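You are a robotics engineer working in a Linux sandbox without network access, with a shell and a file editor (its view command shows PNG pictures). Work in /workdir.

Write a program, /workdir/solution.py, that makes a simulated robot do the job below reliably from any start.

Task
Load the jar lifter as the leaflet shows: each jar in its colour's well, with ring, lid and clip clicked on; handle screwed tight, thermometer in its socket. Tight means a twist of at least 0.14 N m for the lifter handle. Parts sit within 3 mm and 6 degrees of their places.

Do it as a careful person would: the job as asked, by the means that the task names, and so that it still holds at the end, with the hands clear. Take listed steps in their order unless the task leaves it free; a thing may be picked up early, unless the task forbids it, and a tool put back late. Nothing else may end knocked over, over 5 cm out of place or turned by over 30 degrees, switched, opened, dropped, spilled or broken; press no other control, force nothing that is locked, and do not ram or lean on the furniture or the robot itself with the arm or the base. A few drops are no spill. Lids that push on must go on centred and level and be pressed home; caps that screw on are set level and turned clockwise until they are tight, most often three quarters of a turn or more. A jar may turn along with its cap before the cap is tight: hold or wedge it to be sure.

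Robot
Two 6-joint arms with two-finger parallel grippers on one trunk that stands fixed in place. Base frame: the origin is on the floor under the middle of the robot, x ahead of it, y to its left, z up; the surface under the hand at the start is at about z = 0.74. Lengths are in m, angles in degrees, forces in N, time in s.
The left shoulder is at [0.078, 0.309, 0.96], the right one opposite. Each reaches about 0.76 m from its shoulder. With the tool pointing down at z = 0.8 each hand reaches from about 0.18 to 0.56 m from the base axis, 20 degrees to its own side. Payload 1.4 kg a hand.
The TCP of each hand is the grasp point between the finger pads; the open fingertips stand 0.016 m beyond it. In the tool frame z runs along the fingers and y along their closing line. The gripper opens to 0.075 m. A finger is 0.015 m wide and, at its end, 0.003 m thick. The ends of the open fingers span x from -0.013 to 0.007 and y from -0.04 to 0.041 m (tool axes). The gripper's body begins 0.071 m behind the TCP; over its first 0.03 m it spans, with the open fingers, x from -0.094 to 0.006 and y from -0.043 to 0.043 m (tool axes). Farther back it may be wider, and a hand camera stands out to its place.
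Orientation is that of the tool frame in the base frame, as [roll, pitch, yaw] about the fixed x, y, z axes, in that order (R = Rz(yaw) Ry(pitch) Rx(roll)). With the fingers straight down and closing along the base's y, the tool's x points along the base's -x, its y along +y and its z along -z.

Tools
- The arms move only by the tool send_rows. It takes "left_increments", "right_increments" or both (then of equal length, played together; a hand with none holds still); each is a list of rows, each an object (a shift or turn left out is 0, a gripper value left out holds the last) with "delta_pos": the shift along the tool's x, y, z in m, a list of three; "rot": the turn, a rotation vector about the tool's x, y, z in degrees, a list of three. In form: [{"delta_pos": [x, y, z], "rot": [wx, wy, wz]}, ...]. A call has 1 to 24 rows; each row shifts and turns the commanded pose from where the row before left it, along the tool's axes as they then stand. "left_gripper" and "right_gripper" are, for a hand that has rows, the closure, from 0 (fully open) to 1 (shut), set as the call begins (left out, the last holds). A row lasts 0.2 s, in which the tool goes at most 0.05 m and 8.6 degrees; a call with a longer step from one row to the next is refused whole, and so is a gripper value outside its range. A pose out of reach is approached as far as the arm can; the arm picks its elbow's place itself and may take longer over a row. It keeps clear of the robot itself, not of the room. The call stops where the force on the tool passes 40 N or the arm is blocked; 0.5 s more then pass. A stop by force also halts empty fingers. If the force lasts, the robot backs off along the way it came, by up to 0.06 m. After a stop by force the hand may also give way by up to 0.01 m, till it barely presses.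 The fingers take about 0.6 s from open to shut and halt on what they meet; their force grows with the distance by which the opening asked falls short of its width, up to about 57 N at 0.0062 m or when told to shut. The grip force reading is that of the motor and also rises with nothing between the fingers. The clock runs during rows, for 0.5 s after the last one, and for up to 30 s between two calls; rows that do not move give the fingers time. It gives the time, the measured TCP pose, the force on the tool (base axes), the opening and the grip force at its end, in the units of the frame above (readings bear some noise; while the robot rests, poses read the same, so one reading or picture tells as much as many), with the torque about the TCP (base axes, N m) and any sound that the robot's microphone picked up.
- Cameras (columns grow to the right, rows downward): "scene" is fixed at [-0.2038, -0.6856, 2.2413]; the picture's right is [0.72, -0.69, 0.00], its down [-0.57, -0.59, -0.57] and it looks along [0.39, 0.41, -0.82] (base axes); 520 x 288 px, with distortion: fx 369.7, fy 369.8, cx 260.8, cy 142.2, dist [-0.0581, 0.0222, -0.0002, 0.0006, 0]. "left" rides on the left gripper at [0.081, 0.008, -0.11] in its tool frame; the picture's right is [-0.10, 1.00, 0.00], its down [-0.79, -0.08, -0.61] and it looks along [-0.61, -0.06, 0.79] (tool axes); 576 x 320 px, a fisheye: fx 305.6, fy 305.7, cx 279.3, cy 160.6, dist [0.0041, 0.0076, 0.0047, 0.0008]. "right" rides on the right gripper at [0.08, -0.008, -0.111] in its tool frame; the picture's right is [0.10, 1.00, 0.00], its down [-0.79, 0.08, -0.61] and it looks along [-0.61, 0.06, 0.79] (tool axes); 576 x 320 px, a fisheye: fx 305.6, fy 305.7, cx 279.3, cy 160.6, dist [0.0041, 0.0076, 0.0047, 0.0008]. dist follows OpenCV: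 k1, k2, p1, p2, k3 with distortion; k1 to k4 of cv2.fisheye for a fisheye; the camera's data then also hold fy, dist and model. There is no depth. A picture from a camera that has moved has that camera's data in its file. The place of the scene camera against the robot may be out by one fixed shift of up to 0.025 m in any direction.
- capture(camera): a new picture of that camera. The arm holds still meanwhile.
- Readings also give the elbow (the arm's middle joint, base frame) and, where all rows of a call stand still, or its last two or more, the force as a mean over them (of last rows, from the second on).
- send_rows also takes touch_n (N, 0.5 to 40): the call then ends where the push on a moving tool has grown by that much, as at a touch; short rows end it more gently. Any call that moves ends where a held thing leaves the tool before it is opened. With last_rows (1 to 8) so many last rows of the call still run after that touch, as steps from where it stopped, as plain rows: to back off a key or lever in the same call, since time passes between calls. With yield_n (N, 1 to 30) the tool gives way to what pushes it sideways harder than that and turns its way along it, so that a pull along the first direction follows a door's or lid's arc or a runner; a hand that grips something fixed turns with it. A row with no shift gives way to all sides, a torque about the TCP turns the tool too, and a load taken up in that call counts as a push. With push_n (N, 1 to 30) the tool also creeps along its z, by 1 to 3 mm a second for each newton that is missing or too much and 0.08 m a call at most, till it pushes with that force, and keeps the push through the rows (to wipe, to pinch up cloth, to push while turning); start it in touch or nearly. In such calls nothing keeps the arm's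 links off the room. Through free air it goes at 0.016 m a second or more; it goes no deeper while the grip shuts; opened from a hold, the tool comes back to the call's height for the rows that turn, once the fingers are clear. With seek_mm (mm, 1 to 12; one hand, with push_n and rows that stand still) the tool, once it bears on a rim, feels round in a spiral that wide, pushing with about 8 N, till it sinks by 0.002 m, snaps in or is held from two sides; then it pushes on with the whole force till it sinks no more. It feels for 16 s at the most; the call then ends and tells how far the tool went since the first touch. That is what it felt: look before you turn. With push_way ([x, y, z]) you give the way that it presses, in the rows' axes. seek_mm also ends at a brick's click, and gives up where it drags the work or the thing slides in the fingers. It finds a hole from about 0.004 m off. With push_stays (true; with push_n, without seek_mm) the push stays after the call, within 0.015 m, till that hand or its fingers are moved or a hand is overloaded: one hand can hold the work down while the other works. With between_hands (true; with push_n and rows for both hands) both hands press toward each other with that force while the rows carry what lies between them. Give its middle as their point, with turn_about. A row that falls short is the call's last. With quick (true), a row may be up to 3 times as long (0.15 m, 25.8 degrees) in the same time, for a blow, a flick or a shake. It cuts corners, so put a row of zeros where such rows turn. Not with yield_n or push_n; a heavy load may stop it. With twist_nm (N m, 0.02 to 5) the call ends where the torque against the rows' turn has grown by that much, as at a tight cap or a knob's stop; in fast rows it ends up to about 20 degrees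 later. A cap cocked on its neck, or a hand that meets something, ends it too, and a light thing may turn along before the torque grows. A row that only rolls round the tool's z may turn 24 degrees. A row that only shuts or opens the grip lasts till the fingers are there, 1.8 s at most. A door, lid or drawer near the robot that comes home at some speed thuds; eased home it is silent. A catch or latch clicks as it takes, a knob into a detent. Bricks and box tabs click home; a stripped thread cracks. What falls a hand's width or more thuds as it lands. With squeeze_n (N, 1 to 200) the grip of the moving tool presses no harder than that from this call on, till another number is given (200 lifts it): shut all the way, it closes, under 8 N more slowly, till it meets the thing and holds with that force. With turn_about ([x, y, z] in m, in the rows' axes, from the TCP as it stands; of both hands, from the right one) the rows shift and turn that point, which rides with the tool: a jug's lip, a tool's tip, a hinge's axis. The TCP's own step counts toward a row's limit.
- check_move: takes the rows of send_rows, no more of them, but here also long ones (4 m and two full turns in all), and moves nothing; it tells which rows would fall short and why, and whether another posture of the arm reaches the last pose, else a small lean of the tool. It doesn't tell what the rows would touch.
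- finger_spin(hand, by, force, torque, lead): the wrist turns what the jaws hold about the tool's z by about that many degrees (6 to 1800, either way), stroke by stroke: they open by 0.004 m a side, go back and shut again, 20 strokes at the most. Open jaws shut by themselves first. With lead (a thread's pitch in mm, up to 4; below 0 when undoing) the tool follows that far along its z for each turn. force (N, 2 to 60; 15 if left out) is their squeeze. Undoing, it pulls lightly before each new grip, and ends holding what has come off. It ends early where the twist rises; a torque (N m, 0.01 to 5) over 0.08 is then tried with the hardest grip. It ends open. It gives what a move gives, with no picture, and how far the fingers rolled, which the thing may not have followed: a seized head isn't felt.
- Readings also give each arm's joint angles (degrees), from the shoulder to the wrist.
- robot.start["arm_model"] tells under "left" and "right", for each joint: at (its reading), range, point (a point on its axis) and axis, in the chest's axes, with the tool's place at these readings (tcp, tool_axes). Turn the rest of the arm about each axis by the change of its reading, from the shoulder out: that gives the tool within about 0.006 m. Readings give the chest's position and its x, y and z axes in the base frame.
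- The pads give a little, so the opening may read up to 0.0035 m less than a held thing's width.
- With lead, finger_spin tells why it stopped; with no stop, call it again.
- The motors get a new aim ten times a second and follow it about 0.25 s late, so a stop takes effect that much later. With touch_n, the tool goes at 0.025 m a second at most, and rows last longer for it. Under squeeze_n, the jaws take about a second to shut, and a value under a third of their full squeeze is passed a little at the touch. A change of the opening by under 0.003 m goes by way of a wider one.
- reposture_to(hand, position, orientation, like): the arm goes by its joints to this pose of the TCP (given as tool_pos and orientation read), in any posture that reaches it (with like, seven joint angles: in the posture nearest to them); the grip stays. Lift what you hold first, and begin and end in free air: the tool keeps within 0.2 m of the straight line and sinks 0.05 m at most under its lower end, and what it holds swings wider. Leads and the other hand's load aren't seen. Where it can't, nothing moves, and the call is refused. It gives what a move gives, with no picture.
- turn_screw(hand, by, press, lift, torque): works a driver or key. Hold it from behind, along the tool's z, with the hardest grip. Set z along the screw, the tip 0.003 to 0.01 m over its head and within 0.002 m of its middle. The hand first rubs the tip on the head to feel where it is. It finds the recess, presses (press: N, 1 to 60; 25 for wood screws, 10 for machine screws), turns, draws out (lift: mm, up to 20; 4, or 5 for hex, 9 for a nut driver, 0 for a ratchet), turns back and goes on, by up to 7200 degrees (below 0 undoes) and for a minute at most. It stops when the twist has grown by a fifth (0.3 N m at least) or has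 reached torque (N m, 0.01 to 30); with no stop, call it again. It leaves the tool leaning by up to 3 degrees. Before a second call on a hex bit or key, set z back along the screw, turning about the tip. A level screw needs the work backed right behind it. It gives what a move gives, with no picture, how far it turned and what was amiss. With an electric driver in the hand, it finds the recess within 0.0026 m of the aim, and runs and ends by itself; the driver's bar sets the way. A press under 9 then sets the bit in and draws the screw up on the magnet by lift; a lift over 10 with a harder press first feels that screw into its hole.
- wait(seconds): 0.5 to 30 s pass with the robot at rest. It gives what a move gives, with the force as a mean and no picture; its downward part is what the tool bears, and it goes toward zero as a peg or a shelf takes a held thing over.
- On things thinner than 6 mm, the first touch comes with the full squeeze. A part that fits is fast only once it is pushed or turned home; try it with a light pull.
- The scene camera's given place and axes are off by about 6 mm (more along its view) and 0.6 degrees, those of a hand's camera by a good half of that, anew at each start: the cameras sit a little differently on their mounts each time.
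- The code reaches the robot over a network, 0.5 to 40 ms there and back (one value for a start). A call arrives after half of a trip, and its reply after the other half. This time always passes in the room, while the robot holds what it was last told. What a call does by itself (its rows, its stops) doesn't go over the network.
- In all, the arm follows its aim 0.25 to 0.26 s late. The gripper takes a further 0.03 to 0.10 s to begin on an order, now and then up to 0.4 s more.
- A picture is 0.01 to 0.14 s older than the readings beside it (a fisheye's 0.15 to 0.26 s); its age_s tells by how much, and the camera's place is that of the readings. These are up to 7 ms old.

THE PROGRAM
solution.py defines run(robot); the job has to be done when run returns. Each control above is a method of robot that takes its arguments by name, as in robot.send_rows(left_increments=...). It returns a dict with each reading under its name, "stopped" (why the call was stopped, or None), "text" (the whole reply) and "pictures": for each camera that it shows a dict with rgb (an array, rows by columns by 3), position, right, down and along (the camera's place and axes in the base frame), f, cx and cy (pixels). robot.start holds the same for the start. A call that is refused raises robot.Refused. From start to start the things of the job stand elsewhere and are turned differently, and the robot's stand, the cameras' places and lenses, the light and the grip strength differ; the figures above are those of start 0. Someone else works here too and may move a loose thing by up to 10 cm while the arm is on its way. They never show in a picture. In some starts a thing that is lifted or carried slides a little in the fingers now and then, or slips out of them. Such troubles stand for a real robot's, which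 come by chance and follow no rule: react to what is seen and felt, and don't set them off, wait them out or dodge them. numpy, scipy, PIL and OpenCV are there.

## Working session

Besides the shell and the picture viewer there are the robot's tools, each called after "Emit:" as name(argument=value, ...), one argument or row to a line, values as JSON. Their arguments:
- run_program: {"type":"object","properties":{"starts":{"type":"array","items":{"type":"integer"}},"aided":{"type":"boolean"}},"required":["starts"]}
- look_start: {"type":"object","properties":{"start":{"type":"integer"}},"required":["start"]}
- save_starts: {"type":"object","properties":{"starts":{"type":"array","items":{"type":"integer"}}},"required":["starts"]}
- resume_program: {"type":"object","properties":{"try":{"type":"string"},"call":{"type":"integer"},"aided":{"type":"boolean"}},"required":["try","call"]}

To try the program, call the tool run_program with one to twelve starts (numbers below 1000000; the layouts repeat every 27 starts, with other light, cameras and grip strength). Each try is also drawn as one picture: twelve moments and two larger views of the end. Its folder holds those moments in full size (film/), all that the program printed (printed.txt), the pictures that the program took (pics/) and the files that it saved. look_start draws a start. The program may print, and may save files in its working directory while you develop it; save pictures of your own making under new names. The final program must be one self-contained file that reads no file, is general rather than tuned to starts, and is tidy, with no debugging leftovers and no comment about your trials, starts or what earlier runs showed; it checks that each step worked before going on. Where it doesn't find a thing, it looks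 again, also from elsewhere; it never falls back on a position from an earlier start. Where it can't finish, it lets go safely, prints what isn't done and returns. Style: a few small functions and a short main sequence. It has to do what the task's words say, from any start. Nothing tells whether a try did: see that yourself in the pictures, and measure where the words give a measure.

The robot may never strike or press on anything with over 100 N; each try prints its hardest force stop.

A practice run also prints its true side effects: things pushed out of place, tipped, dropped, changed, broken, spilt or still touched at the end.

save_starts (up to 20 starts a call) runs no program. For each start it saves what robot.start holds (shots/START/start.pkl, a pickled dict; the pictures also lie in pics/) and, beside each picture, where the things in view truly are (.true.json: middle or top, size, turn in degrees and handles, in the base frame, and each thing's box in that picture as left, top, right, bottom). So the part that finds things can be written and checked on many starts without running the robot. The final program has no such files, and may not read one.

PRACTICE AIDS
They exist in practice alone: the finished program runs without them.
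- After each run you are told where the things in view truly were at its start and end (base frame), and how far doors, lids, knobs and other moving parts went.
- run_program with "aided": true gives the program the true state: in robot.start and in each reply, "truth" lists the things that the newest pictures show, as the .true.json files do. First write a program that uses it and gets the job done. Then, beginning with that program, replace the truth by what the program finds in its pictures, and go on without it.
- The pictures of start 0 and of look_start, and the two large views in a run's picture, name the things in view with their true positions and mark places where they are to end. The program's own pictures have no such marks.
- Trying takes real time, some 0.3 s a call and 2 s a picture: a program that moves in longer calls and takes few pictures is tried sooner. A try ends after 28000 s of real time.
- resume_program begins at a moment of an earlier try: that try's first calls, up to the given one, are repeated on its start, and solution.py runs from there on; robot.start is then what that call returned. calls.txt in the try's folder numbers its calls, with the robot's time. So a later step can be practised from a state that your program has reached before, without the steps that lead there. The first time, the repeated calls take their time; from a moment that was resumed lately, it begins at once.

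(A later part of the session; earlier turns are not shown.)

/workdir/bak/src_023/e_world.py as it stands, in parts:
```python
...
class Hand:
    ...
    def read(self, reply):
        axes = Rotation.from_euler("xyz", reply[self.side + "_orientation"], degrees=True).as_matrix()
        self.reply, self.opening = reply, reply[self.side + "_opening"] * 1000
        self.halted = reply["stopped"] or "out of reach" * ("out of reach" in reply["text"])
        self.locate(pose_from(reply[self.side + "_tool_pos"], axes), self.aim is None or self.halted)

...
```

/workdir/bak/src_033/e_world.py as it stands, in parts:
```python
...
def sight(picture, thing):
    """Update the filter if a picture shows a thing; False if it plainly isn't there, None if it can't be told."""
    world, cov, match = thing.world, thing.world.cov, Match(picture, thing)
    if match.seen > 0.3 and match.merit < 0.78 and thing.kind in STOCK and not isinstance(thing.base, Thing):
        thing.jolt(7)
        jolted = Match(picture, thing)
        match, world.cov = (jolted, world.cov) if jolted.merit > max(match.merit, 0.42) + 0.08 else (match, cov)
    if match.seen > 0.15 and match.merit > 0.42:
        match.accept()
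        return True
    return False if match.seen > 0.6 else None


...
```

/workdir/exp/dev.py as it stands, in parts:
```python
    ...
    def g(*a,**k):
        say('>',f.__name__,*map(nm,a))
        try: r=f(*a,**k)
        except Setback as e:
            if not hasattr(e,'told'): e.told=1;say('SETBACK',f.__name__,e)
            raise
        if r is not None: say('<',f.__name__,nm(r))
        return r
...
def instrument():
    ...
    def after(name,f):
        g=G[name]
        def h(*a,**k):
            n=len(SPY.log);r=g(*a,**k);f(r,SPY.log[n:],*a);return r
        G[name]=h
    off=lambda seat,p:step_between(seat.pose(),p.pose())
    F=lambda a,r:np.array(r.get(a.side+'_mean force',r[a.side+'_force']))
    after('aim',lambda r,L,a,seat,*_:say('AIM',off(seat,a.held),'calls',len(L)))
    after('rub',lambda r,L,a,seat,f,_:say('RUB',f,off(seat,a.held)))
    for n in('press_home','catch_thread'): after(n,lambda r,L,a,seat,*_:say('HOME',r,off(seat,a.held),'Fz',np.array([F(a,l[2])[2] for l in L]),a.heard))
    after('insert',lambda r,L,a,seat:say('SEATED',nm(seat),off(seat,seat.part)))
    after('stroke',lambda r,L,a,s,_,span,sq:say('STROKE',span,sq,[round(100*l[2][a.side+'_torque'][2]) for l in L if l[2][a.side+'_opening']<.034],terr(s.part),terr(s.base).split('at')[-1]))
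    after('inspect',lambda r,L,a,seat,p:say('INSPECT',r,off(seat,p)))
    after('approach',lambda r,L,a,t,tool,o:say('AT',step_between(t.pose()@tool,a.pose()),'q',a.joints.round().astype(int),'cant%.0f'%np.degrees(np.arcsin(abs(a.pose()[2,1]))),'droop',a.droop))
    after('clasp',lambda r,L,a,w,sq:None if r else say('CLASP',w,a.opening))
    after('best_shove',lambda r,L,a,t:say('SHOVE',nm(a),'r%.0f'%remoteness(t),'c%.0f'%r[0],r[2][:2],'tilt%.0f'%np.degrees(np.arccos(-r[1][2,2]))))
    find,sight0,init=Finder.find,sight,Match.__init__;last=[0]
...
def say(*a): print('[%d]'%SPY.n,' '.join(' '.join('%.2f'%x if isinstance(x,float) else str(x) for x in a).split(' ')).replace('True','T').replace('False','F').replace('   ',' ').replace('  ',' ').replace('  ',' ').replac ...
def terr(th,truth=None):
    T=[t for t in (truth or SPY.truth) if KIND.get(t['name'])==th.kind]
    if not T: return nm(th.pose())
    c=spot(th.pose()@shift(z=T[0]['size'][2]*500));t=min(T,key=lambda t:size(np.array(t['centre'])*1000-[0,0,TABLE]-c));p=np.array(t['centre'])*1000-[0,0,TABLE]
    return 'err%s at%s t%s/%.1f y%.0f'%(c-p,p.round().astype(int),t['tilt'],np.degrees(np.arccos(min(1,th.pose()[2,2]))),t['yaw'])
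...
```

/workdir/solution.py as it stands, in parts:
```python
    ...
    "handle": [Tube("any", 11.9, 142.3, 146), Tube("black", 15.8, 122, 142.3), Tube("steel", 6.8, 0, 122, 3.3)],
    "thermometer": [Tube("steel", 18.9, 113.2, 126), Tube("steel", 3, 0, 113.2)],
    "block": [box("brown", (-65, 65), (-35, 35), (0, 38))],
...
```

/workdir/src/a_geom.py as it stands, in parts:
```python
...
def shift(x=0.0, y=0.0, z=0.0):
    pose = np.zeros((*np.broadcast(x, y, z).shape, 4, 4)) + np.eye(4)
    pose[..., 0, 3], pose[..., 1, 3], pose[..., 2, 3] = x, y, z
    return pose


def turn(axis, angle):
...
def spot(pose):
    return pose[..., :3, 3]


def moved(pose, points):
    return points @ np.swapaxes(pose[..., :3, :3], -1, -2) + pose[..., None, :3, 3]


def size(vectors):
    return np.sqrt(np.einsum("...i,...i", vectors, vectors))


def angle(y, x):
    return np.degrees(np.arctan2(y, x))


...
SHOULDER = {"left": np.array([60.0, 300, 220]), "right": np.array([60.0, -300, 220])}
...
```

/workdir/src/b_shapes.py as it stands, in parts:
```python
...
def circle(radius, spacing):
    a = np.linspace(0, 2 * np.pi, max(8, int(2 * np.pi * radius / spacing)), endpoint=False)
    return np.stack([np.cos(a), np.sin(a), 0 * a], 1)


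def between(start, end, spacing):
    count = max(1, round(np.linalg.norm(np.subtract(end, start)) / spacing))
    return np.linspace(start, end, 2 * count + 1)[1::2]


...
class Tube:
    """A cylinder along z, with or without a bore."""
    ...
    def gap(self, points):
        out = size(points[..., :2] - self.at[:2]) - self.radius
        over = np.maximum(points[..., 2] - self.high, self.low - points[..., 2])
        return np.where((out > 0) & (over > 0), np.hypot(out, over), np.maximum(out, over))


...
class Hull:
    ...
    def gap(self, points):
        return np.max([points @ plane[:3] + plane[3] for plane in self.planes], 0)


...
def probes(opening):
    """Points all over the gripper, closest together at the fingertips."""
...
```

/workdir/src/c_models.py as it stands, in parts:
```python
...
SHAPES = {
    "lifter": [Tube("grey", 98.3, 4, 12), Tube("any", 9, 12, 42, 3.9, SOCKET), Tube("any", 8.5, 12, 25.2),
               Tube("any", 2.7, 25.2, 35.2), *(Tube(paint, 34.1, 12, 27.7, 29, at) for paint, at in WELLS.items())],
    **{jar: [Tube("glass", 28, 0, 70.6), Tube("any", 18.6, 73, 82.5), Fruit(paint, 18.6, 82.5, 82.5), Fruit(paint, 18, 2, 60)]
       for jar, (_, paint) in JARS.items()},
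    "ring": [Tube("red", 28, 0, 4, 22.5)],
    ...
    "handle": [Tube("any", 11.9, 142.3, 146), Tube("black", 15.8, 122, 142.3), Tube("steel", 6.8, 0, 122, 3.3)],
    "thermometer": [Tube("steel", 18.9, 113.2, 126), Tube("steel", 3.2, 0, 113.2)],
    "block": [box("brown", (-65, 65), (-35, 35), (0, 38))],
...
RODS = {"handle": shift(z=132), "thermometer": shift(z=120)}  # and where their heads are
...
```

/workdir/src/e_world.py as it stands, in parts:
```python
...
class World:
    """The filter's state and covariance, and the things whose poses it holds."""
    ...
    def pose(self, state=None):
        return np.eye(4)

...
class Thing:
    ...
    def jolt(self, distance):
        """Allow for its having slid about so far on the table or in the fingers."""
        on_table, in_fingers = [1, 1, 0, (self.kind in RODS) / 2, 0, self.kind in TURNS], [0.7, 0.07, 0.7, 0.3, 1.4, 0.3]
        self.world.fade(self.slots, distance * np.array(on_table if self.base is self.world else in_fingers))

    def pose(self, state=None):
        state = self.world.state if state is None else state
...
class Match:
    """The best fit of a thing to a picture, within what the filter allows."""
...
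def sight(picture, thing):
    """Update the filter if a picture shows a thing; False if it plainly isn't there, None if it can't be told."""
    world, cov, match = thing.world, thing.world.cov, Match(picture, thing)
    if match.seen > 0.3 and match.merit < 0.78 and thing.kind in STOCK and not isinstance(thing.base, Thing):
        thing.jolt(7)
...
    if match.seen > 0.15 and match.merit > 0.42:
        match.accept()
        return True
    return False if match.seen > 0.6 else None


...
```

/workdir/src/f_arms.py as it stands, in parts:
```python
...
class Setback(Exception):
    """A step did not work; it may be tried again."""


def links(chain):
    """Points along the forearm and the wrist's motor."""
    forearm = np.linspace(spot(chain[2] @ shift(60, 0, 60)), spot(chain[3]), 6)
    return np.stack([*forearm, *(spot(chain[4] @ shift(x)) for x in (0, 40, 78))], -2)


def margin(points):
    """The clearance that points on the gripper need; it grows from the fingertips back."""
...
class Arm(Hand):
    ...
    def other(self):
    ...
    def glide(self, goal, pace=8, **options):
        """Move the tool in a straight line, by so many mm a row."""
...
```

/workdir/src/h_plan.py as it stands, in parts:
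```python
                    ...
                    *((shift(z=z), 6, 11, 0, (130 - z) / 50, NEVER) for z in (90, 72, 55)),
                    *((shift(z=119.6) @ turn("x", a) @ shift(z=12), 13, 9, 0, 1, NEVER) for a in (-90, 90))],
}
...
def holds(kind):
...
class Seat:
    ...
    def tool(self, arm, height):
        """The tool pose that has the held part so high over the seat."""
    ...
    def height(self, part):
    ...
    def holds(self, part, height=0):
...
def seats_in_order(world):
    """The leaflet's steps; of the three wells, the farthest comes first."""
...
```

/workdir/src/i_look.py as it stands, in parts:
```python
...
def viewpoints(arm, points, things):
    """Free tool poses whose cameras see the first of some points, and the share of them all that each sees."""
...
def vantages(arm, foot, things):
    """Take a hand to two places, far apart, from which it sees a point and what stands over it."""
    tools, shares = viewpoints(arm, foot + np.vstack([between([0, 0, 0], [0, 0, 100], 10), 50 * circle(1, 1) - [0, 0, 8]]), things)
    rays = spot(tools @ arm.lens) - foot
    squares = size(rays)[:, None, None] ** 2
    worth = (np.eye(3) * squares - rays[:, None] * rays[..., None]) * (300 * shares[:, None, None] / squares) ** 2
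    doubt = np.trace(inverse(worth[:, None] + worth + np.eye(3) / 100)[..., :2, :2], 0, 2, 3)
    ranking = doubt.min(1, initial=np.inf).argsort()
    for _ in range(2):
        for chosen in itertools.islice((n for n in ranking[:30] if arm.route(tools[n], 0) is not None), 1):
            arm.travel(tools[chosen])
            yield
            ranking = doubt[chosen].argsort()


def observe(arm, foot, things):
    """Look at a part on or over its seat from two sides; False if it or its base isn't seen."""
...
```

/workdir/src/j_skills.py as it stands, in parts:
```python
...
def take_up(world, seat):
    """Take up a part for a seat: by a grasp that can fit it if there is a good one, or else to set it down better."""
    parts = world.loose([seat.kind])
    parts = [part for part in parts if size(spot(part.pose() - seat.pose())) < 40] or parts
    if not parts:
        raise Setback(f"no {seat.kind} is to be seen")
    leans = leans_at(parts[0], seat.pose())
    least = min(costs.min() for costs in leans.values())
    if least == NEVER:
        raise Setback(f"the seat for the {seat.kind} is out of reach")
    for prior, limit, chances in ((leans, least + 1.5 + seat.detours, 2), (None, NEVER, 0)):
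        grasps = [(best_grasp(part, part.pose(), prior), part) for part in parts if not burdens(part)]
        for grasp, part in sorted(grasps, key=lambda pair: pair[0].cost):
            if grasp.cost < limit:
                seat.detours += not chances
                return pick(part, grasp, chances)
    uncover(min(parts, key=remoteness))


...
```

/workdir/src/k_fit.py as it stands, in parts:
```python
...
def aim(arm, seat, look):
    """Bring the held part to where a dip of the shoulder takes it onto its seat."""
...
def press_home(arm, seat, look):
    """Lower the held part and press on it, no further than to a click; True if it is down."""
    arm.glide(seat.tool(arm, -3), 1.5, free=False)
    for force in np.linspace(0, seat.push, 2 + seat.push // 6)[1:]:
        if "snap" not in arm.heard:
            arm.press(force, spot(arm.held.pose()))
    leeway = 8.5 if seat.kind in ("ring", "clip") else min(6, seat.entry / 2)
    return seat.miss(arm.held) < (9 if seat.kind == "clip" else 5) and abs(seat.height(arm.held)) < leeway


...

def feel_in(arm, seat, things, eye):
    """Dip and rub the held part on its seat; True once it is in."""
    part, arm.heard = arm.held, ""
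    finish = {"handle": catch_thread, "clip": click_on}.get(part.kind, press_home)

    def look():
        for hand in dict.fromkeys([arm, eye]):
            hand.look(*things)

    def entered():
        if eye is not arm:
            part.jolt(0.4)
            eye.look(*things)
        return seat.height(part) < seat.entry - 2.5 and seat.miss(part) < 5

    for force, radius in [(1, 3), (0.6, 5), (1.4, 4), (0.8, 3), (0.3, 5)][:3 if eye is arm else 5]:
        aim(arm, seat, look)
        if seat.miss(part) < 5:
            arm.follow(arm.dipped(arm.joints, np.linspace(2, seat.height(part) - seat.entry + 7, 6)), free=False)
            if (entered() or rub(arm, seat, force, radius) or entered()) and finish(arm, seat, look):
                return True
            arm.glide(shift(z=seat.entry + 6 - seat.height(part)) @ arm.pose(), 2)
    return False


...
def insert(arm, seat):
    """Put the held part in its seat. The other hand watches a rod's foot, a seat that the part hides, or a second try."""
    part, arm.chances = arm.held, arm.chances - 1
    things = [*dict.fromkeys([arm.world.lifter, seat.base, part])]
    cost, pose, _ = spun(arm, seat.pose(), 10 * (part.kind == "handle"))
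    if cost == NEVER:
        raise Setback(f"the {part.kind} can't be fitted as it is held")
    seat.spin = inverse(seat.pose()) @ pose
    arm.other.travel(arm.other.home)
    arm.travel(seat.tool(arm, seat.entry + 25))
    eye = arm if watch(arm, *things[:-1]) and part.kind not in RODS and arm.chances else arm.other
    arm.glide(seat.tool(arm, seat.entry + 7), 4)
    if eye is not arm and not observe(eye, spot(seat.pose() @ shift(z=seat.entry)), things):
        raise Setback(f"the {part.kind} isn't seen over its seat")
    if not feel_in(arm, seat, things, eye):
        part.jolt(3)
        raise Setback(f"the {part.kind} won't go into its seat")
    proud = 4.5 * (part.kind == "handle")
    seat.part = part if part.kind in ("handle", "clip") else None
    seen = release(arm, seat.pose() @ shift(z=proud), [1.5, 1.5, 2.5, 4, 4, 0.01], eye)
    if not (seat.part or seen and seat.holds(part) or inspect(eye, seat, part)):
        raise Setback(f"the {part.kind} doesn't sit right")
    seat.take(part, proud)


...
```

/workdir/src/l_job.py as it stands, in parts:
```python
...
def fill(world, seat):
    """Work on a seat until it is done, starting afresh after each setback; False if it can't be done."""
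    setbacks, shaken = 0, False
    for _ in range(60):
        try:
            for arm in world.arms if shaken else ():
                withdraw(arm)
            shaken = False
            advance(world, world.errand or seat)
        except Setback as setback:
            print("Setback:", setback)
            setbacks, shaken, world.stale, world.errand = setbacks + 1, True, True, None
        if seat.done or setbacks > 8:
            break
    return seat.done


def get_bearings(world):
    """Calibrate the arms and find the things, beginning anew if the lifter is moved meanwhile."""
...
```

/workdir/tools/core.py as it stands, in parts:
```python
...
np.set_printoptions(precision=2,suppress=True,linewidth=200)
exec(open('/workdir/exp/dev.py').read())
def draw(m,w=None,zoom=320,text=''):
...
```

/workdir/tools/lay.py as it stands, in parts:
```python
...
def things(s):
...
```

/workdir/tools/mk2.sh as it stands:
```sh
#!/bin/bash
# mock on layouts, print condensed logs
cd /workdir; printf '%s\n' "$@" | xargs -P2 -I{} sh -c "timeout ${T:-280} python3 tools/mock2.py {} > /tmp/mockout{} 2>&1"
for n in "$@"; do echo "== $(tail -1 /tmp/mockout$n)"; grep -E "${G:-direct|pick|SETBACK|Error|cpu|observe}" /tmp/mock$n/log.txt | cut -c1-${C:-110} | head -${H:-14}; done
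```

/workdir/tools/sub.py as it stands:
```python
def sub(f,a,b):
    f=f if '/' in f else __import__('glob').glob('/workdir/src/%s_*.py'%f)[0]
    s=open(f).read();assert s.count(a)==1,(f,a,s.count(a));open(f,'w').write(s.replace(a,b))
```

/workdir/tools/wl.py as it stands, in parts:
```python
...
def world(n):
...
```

```bash
cd /workdir && python3 - <<'E'
exec(open('/workdir/tools/sub.py').read())
sub('c','Tube("steel", 3, 0, 113.2)','Tube("steel", 3.2, 0, 113.2)')
sub('e','''        jolted = Match(picture, thing)
        match, world.cov = (jolted, world.cov) if jolted.merit > max(match.merit, 0.42) + (0.08 if thing.base is world else 0.2) else (match, cov)''',
'''        jolted, gain = Match(picture, thing), 0.18 if thing.kind in RODS and thing.base is not world else 0.08
        match, world.cov = (jolted, world.cov) if jolted.merit > max(match.merit, 0.42) + gain else (match, cov)''')
E
grep -n "gain\|through_glass\|upright" src/e_world.py; cat exp/drop2.py; cat exp/common.py; cat mk; cat tools/mock2.py
```

```text
35:    def unhidden(self, points, eye, things, through_glass=False):
39:            depth += sum(s.passed(local[:-1], local[-1]) for s in thing.solids if s.paint != "glass" or not through_glass)
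161:        self.skins, upright = {}, thing.kind in RODS and thing.pose()[2, 2] > 0.7  # then its steel mirrors the table
162:        for paint in sorted({s.paint for s in thing.solids if s.paint != "steel" or not upright} & set(PAINTS)):
170:        """Try many poses against ever sharper maps of edges and paints."""
220:        jolted, gain = Match(picture, thing), 0.18 if thing.kind in RODS and thing.base is not world else 0.08
221:        match, world.cov = (jolted, world.cov) if jolted.merit > max(match.merit, 0.42) + gain else (match, cov)

# dev only: drop a part, recover it until it is held by a fitting grasp, set it down; next part
CAP=760
def main(robot):
    G=globals();world=World()
    for side in SHOULDER: Arm(robot,world,side)
    get_bearings(world)
    rng=np.random.default_rng(int(robot.start['pictures']['left']['rgb'].sum()))
    others=list(rng.permutation(['lid','ring','thermometer','handle','lid',list(JARS)[rng.integers(3)]]))
    cur=[None];loose=World.loose
    def loose2(s,kinds=STOCK):
        r=loose(s,kinds)
        return [t for t in r if t is cur[0]] if cur[0] and kinds==[cur[0].kind] else r
    World.loose=loose2
    def insert(a,seat):
        if cur[0]:
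            cost=spun(a,seat.pose())[0];say('RECOVERED',nm(a.held),cost,terr(a.held));cur[0]=None;seat.done=True;put_down(a);return
        cur[0]=a.held;seat.spin=inverse(seat.pose())@spun(a,seat.pose())[1];seat.detours=0
        path=a.route(seat.tool(a,seat.entry+25),a.opening)
        m=max(2,int(len(path)*rng.uniform(.05,.8)));a.follow(path[1:m]);say('DROP',nm(a.held),a.held.pose()[:3,3])
        a.follow(path[m-1:],opening=min(75,a.opening+6));a.grip(0)
    G['insert']=insert
    for kind in ['clip',others[0],'clip',others[1],'clip',others[2],others[3]]:
        seat=Seat(str(kind),world.lifter,{'handle':(0,0),'thermometer':SOCKET}.get(kind,list(WELLS.values())[rng.integers(3)]))
        if kind in('ring','lid','clip'): seat.place=shift(z=12)@seat.place
        cur[0]=None;n0=SPY.n;adv=G['advance']
        def advance2(w,s):
            if SPY.n>n0+330 and not any(a.held for a in w.arms): say('GIVEUP',kind);seat.done=True;return
            adv(w,s)
        G['advance']=advance2;fill(world,seat);G['advance']=adv
def resumed(robot,run,n):
    d=pickle.load(gzip.open('/workdir/runs/%s/snap%04d.pkl'%(run,n)));robot.start=robot.wait(seconds=.5);w=unfreeze(d,robot);SPY.w=w;return w
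def tz(kind):
    t=[t for t in SPY.truth if KIND.get(t['name'])==kind];return t and (round(1000*t[0]['foot_top_z'][0]-740),[round(1000*x) for x in t[0]['centre'][:2]],t[0]['tilt'],t[0]['yaw'])
#!/bin/sh
cd /workdir; cat src/[a-y]_*.py exp/dev.py exp/common.py "$@" > solution.py
# logic test: layout known, vision always agrees, fingers stop on the part. mock2.py N
import os,sys;sys.path.insert(0,'/workdir/tools')
from mock import *
def build(n,d):
    m=Mock(n);os.system('rm -rf '+d);os.makedirs(d);os.chdir(d);g={};exec(compile(open(os.environ.get('SOL','/workdir/solution.py')).read(),os.environ.get('SOL','/workdir/solution.py'),'exec'),g)
    lay=pickle.load(open('/workdir/view/lay%d.pkl'%n,'rb'))
    def survey(w):
        w.stale=False
        if w.lifter in w.things: return
        for k,P in lay:
            t=next(t for t in w.stock if t.kind==k and t not in w.things);w.things.append(t.lay(P,1))
    g.update(calibrate=lambda w:None,survey=survey,sight=lambda p,t:True,freeze=lambda w:{})
    ins=g['instrument']
    def instrument():
        ins();g['sight']=lambda p,t:True;ct=g['catch_thread'];g['catch_thread']=lambda *a:ct(*a) or True;g['Seat'].holds=lambda s,p:True;g['Arm'].look=lambda s,*t:[True]*len(t);g['watch']=lambda *a:True;rk=g['rake'];ch=g['cheapest'];L=[];g['cheapest']=lambda o:L.append(ch(o)) or L[-1];g['rake']=lambda t:(rk(t),t.lay(g['shift'](*L[-1][2]*.9)@t.pose(),1))
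    g['instrument']=instrument;rows=m.send_rows;m.width={}
    def send_rows(**kw):
        r=rows(**kw);w=g['SPY'].w;r['heard']='snap';r['left_torque']=r['right_torque']=[0,0,.3]
        for a in w.arms:
            if kw.get(a.side+'_gripper')==1:
                y=np.arange(-37,37,.5)
                for z in (3,8,12,15):
                    p=g['moved'](a.pose(),np.c_[0*y-2,y,0*y+z]);r[a.side+'_opening']=max(r[a.side+'_opening'],*[(t.gap(g['moved'](np.linalg.inv(t.pose()),p))<0).sum()/2000 for t in w.things if t.kind in g['STOCK']])
        return r
    m.send_rows=send_rows;return m,g
if __name__=='__main__':
    m,g=build(int(sys.argv[1]),'/tmp/mock'+sys.argv[1]);g['run'](m);print('mock',sys.argv[1],m.n,m.r['time'])
```

```bash
cd /workdir && python3 - <<'E'
exec(open('/workdir/tools/sub.py').read())
sub('k','''def feel_in(arm, seat, things, eye):''','''def sway(arm):
    """Try to move the held rod to both sides, and tell how far its foot went in all."""
    start, feet = arm.pose(), []
    for side in (16, -16, 0):
        arm.glide(start @ shift(y=side), 3, free=False)
        feet.append(spot(arm.held.pose()))
    return size(feet[1] - feet[0])


def sink_in(arm, seat, look):
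    """Lower the thermometer; True if the socket is felt to hold it, for beside the socket it would go down as far."""
    arm.glide(seat.tool(arm, 9), 1.5, free=False)
    return sway(arm) < 15 and press_home(arm, seat, look)


def feel_in(arm, seat, things, eye):''')
sub('k','''{"handle": catch_thread, "clip": click_on}''','''{"handle": catch_thread, "clip": click_on, "thermometer": sink_in}''')
sub('k','''[:3 if eye is arm else 5]:
        aim(arm, seat, look)''','''[:3 if eye is arm else 5]:
        if eye is not arm and not observe(eye, spot(seat.pose() @ shift(z=seat.entry)), things):
            raise Setback(f"the {part.kind} isn't seen over its seat")
        aim(arm, seat, look)''')
sub('k','''            arm.glide(shift(z=seat.entry + 6 - seat.height(part)) @ arm.pose(), 2)
    return False''','''            arm.glide(shift(z=seat.entry + 6 - seat.height(part)) @ arm.pose(), 2)
        part.jolt(2 * (eye is not arm))
    return False''')
sub('k','''    if eye is not arm and not observe(eye, spot(seat.pose() @ shift(z=seat.entry)), things):
        raise Setback(f"the {part.kind} isn't seen over its seat")
    if not feel_in''','''    if not feel_in''')
sub('k','''(9 if seat.kind == "clip" else 5)''','''(9 if seat.kind in ("clip", "thermometer") else 5)''')
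sub('i','''    tools, shares = viewpoints(arm, foot + np.vstack([between([0, 0, 0], [0, 0, 100], 10), 50 * circle(1, 1) - [0, 0, 8]]), things)''',
'''    upward = between([0, 0, 0], [0, 0, np.clip(things[-1].extent, 100, 130)], 10)
    tools, shares = viewpoints(arm, foot + np.vstack([upward, 50 * circle(1, 1) - [0, 0, 8]]), things)''')
E
python3 - <<'E'
import sys;sys.path.insert(0,'/workdir/tools')
from core import *
for h in holds('thermometer')[-2:]:
    T=h.tools[0];P=probes(h.width+2)
    for d in (0,8):
        print(np.round(SHAPES['thermometer'][1].gap(moved(T@shift(z=d),P)).min(1),0).astype(int))
    print(np.round(angle(T[:,0,2],abs(T[:,1,2]))).astype(int),h.carrying.round(2)[[0,-1]])
print(probes(15)[:14])
E
sed -n 95,135p src/b_shapes.py; grep -h "> pick thermo" runs/03[023]*/log.txt | sed 's/.*<//' | sort -k2,3 | tr '\n' ';'
```

```text
[1 2 2 2 2 2 2 1 1 1 1 1 1]
[1 1 1 0 0 1 1 0 0 1 1 2 1]
[-21 -14  -7   0   7  14  21  70  77  84  89  82  75] [1.0 1.1]
[1 2 2 2 2 2 2 1 1 1 1 1 1]
[1 1 1 0 0 1 1 0 0 1 1 2 1]
[-21 -14  -7   0   7  14  21  70  77  84  89  82  75] [1.0 1.1]
[[ -9.0  -7.8  16.1]
 [ -9.0  -9.5  16.1]
 [  4.9  -7.8  16.1]
 [  4.9  -9.5  16.1]
 [ -9.0   7.8  16.1]
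 [ -9.0   9.5  16.1]
 [  4.9   7.8  16.1]
 [  4.9   9.5  16.1]
 [-38.8 -15.1 -13.6]
 [-38.8  -8.9 -13.6]
 [-38.8   8.9 -13.6]
 [-38.8  15.1 -13.6]
 [-36.6 -11.6 -11.6]
 [-31.8 -13.6  -6.8]]
    def __init__(self, corners):
        self.skin, self.lines = corners, np.vstack([line(*pair) for pair in zip(corners, corners[1:])])

    def edges(self, eye):
        return self.lines


def box(paint, *spans):
    return Hull(paint, list(itertools.product(*spans)))


def finger(side, opening):
    """Four sections through a finger, from the tip back; the last corner is the front outer one."""
    sections = [(-9, 0, 1.7, 16.1), (-36.6, 1, 6.6, -11.6), (-71.5, 3, 23.8, -52.8), (-92, 3, 23.8, -62)]
    return np.array([[(x, side * (y + 0.523 * opening), z) for x in (back, 4.9) for y in (inner, outer)]
                     for back, inner, outer, z in sections])


@functools.cache
def gripper(opening):
    """The gripper in the tool frame: two pieces for each finger, rack, rail, motor, camera and bracket."""
    fingers = [Hull("black", np.vstack(finger(side, opening)[piece])) for piece in ([0, 1], [1, 2, 3]) for side in (-1, 1)]
    return fingers + [box("black", (-94, 6), (-24 - opening / 2, 35 - opening / 2), (-76, -62)),
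                      box("black", (-84, -2), (-53, 53), (-86, -69)),
                      Tube("black", 30, -200, -86, at=(-44, 0)), Tube("black", 18, -131, -97, at=(84, 0)),
                      box("black", (-20, 84), (-15, 15), (-135, -115))]


def thinned(points, spacing):
    return points[np.unique((points / spacing).round(), axis=0, return_index=True)[1]]


@functools.cache
def probes(opening):
    """Points all over the gripper, closest together at the fingertips."""
    solids = gripper(opening)
    points = np.vstack([s.edges(np.ones(3))[:, :3] for s in solids] + [s.skin for s in solids])
    tips = [finger(side, opening)[0] for side in (-1, 1)]
    return np.vstack([*tips, thinned(points[points[:, 2] > -15], 7), thinned(points[points[:, 2] <= -15], 18)])


R w13 lean-7 c1.1> 0;L w13 lean0 c1.1> 0;R w13 lean0 c1.1> 0;R w13 lean21 c1.2> 0;R w13 lean28 c1.2> 0;R w13 lean28 c1.6> 0;R w13 lean7 c1.2> 0;R w38 lean-119 c0.5> 0;R w38 lean-119 c0.5> 0;L w38 lean-21 c2.2>;L w38 lean-35 c1.1> 0;L w38 lean-42 c1.2> 0;L w38 lean-49 c1.2> 0;R w38 lean-70 c0.4> 0;R w38 lean-84 c0.2> 0;R w38 lean-84 c0.2> 0;R w38 lean-84 c0.2> 0;R w38 lean-84 c0.2> 0;R w38 lean-84 c0.2> 0;R w38 lean-84 c0.2> 0;R w38 lean-84 c0.2> 0;R w38 lean-84 c0.3>;R w38 lean-84 c0.3>;R w38 lean-98 c0.3> 0;R w38 lean-98 c0.5> 0;L w38 lean0 c0.2> 2;R w38 lean105 c0.4>;L w38 lean14 c0.1> 2;L w38 lean42 c1.4> 2;L w38 lean42 c1.8> 2;R w38 lean42 c1.4> 2;R w38 lean42 c1.4> 2;R w38 lean42 c1.5> 2;R w38 lean42 c1.5> 2;R w38 lean42 c1.6> 2;R w38 lean42 c1.6> 2;R w38 lean42 c1.7> 2;R w38 lean42 c1.7> 2;R w38 lean42 c1.9> 2;R w38 lean42 c1.9> 2;R w38 lean42 c1.9> 2;R w38 lean42 c2.5> 2;R w38 lean42 c2.5> 2;L w38 lean49 c1.5> 2;L w38 lean49 c1.6> 2;L w38 lean49 c1.8> 2;R w38 lean49 c0.5> 0;R w38 lean49 c1.3> 2;R w38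 lean49 c1.3> 2;R w38 lean49 c1.5> 2;R w38 lean49 c1.5> 2;R w38 lean49 c1.5> 2;R w38 lean49 c1.6> 2;R w38 lean49 c1.8> 2;R w38 lean49 c1.9> 2;R w38 lean49 c2.1> 2;R w38 lean49 c2.1> 2;L w38 lean56 c3.0> 2;R w38 lean56 c1.5> 2;R w38 lean56 c1.6> 2;R w38 lean56 c1.6> 2;R w38 lean56 c1.6> 2;R w38 lean56 c1.6> 2;R w38 lean56 c1.7> 2;R w38 lean56 c1.7> 2;R w38 lean56 c1.8> 2;L w38 lean7 c0.2> 2;R w38 lean70 c5.9> 2;R w38 lean77 c0.2>;R w38 lean77 c0.2> 0;R w38 lean98 c0.5> 0;R w6 lean-49 c0.9> 0;R w6 lean-56 c1.4> 0;R w6 lean-56 c5.1> 0;R w6 lean-56 c6.3> 0;R w6 lean-84 c0.5> 0;R w6 lean-98 c0.4> 0;R w6 lean119 c0.8> 0;R w6 lean126 c1.8> 0;R w6 lean133 c1.7> 0;
```

```bash
cd /workdir && grep -n "sink_in\|def sway" src/k_fit.py && python3 - <<'E'
exec(open('/workdir/tools/sub.py').read())
sub('h','turn("x", a) @ shift(z=12), 13, 9','turn("x", a) @ shift(z=15), 13, 9')
sub('f','''    """A step did not work; it may be tried again."""
''','''    """A step did not work; it may be tried again."""

    weight = 1


class Missing(Setback):
    """A part wasn't found, though it was looked for from several places."""

    weight = 4
''')
sub('j','raise Setback(f"no {seat.kind} is to be seen")','raise Missing(f"no {seat.kind} is to be seen")')
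sub('l','setbacks + 1, True','setbacks + setback.weight, True')
E
cat > exp/therm.py <<'E'

# dev only: two jars, then the thermometer again and again; some dips beside the socket on purpose
CAP=560
def main(robot):
    G=globals();world=World()
    for side in SHOULDER: Arm(robot,world,side)
    get_bearings(world);seats=seats_in_order(world)
    rng=np.random.default_rng(int(robot.start['pictures']['left']['rgb'].sum()))
    for s in seats[1:4]:
        if s.kind!='gooseberry jar': fill(world,s)
    rel,ins=G['release'],G['insert']
    class Again(Exception): pass
    def release(*a): raise Again
    def insert(a,seat):
        for k in range(4):
            a.chances=2;G['release']=release if k<3 else rel
            try: ins(a,seat);return
            except Again: pass
            finally: G['release']=rel
            a.other.look(world.lifter,a.held);say('IN',terr(a.held),terr(world.lifter))
            a.glide(shift(z=40)@a.pose(),2)
            if k<2:
                off=turn('z',rng.uniform(0,360))@shift(15.5);off=shift(*spot(off))
                a.glide(off@seat.tool(a,36),3);a.glide(off@seat.tool(a,9),1.5,free=False);a.other.look(world.lifter,a.held)
                say('BESIDE',spot(off),sway(a));a.glide(shift(z=30)@a.pose(),2);a.held.jolt(2)
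            a.glide(shift(z=20)@a.pose(),4);a.held.jolt(1.5)
    G['insert']=insert
    fill(world,seats[-1])
E
python3 - <<'E'
s=open('/workdir/exp/dev.py').read()
if "after('sway'" not in s:
    s=s.replace("    after('rub',","    after('sway',lambda r,L,a:say('SWAY',r))\n    after('rub',")
    open('/workdir/exp/dev.py','w').write(s)
s=open('/workdir/tools/mock2.py').read()
if "'sway'" not in s:
    s=s.replace("ins();g['sight']","ins();sw=g['sway'];g['sway']=lambda a:sw(a)*0;g['sight']");open('/workdir/tools/mock2.py','w').write(s)
E
./mk exp/therm.py; G='SETBACK|Error|cpu|SWAY|BESIDE|File|SEATED' H=14 tools/mk2.sh 9 24 2>&1 | tail -30
```

```text
61:def sway(arm):
70:def sink_in(arm, seat, look):
79:    finish = {"handle": catch_thread, "clip": click_on, "thermometer": sink_in}.get(part.kind, press_home)
== mock 9 211 510.1000000000003
[55] SEATED [plum jar/lift] [0.0 -0.0 -0.0 0.0 0.0 0.0]
[73] SEATED [apricot jar/lift] [0.0 0.0 -0.0 0.0 0.0 0.0]
[138] SWAY 28.02
[145] SWAY 27.91
[145] BESIDE [13.5 7.7 0.0] 0.00
[163] SWAY 28.02
[170] SWAY 30.05
[170] BESIDE [-15.5 -0.7 0.0] 0.00
[187] SWAY 30.05
[206] SWAY 30.06
[211] SEATED [thermometer/lift] [0.0 0.0 -0.0 0.0 0.0 0.0]
[211] cpu 44.23
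== mock 24 187 457.30000000000024
[55] SEATED [plum jar/lift] [-0.0 0.0 -0.0 -0.0 -0.0 -0.0]
[74] SEATED [apricot jar/lift] [-0.0 0.0 -0.0 -0.0 -0.0 -0.0]
[112] SWAY 29.94
[119] SWAY 27.75
[119] BESIDE [14.5 -5.5 0.0] 0.00
[137] SWAY 27.81
[144] SWAY 27.84
[144] BESIDE [9.6 -12.2 0.0] 0.00
[163] SWAY 27.81
[182] SWAY 29.94
[187] SEATED [thermometer/lift] [-0.0 0.0 -0.0 -0.0 -0.0 -0.0]
[187] cpu 38.77
```

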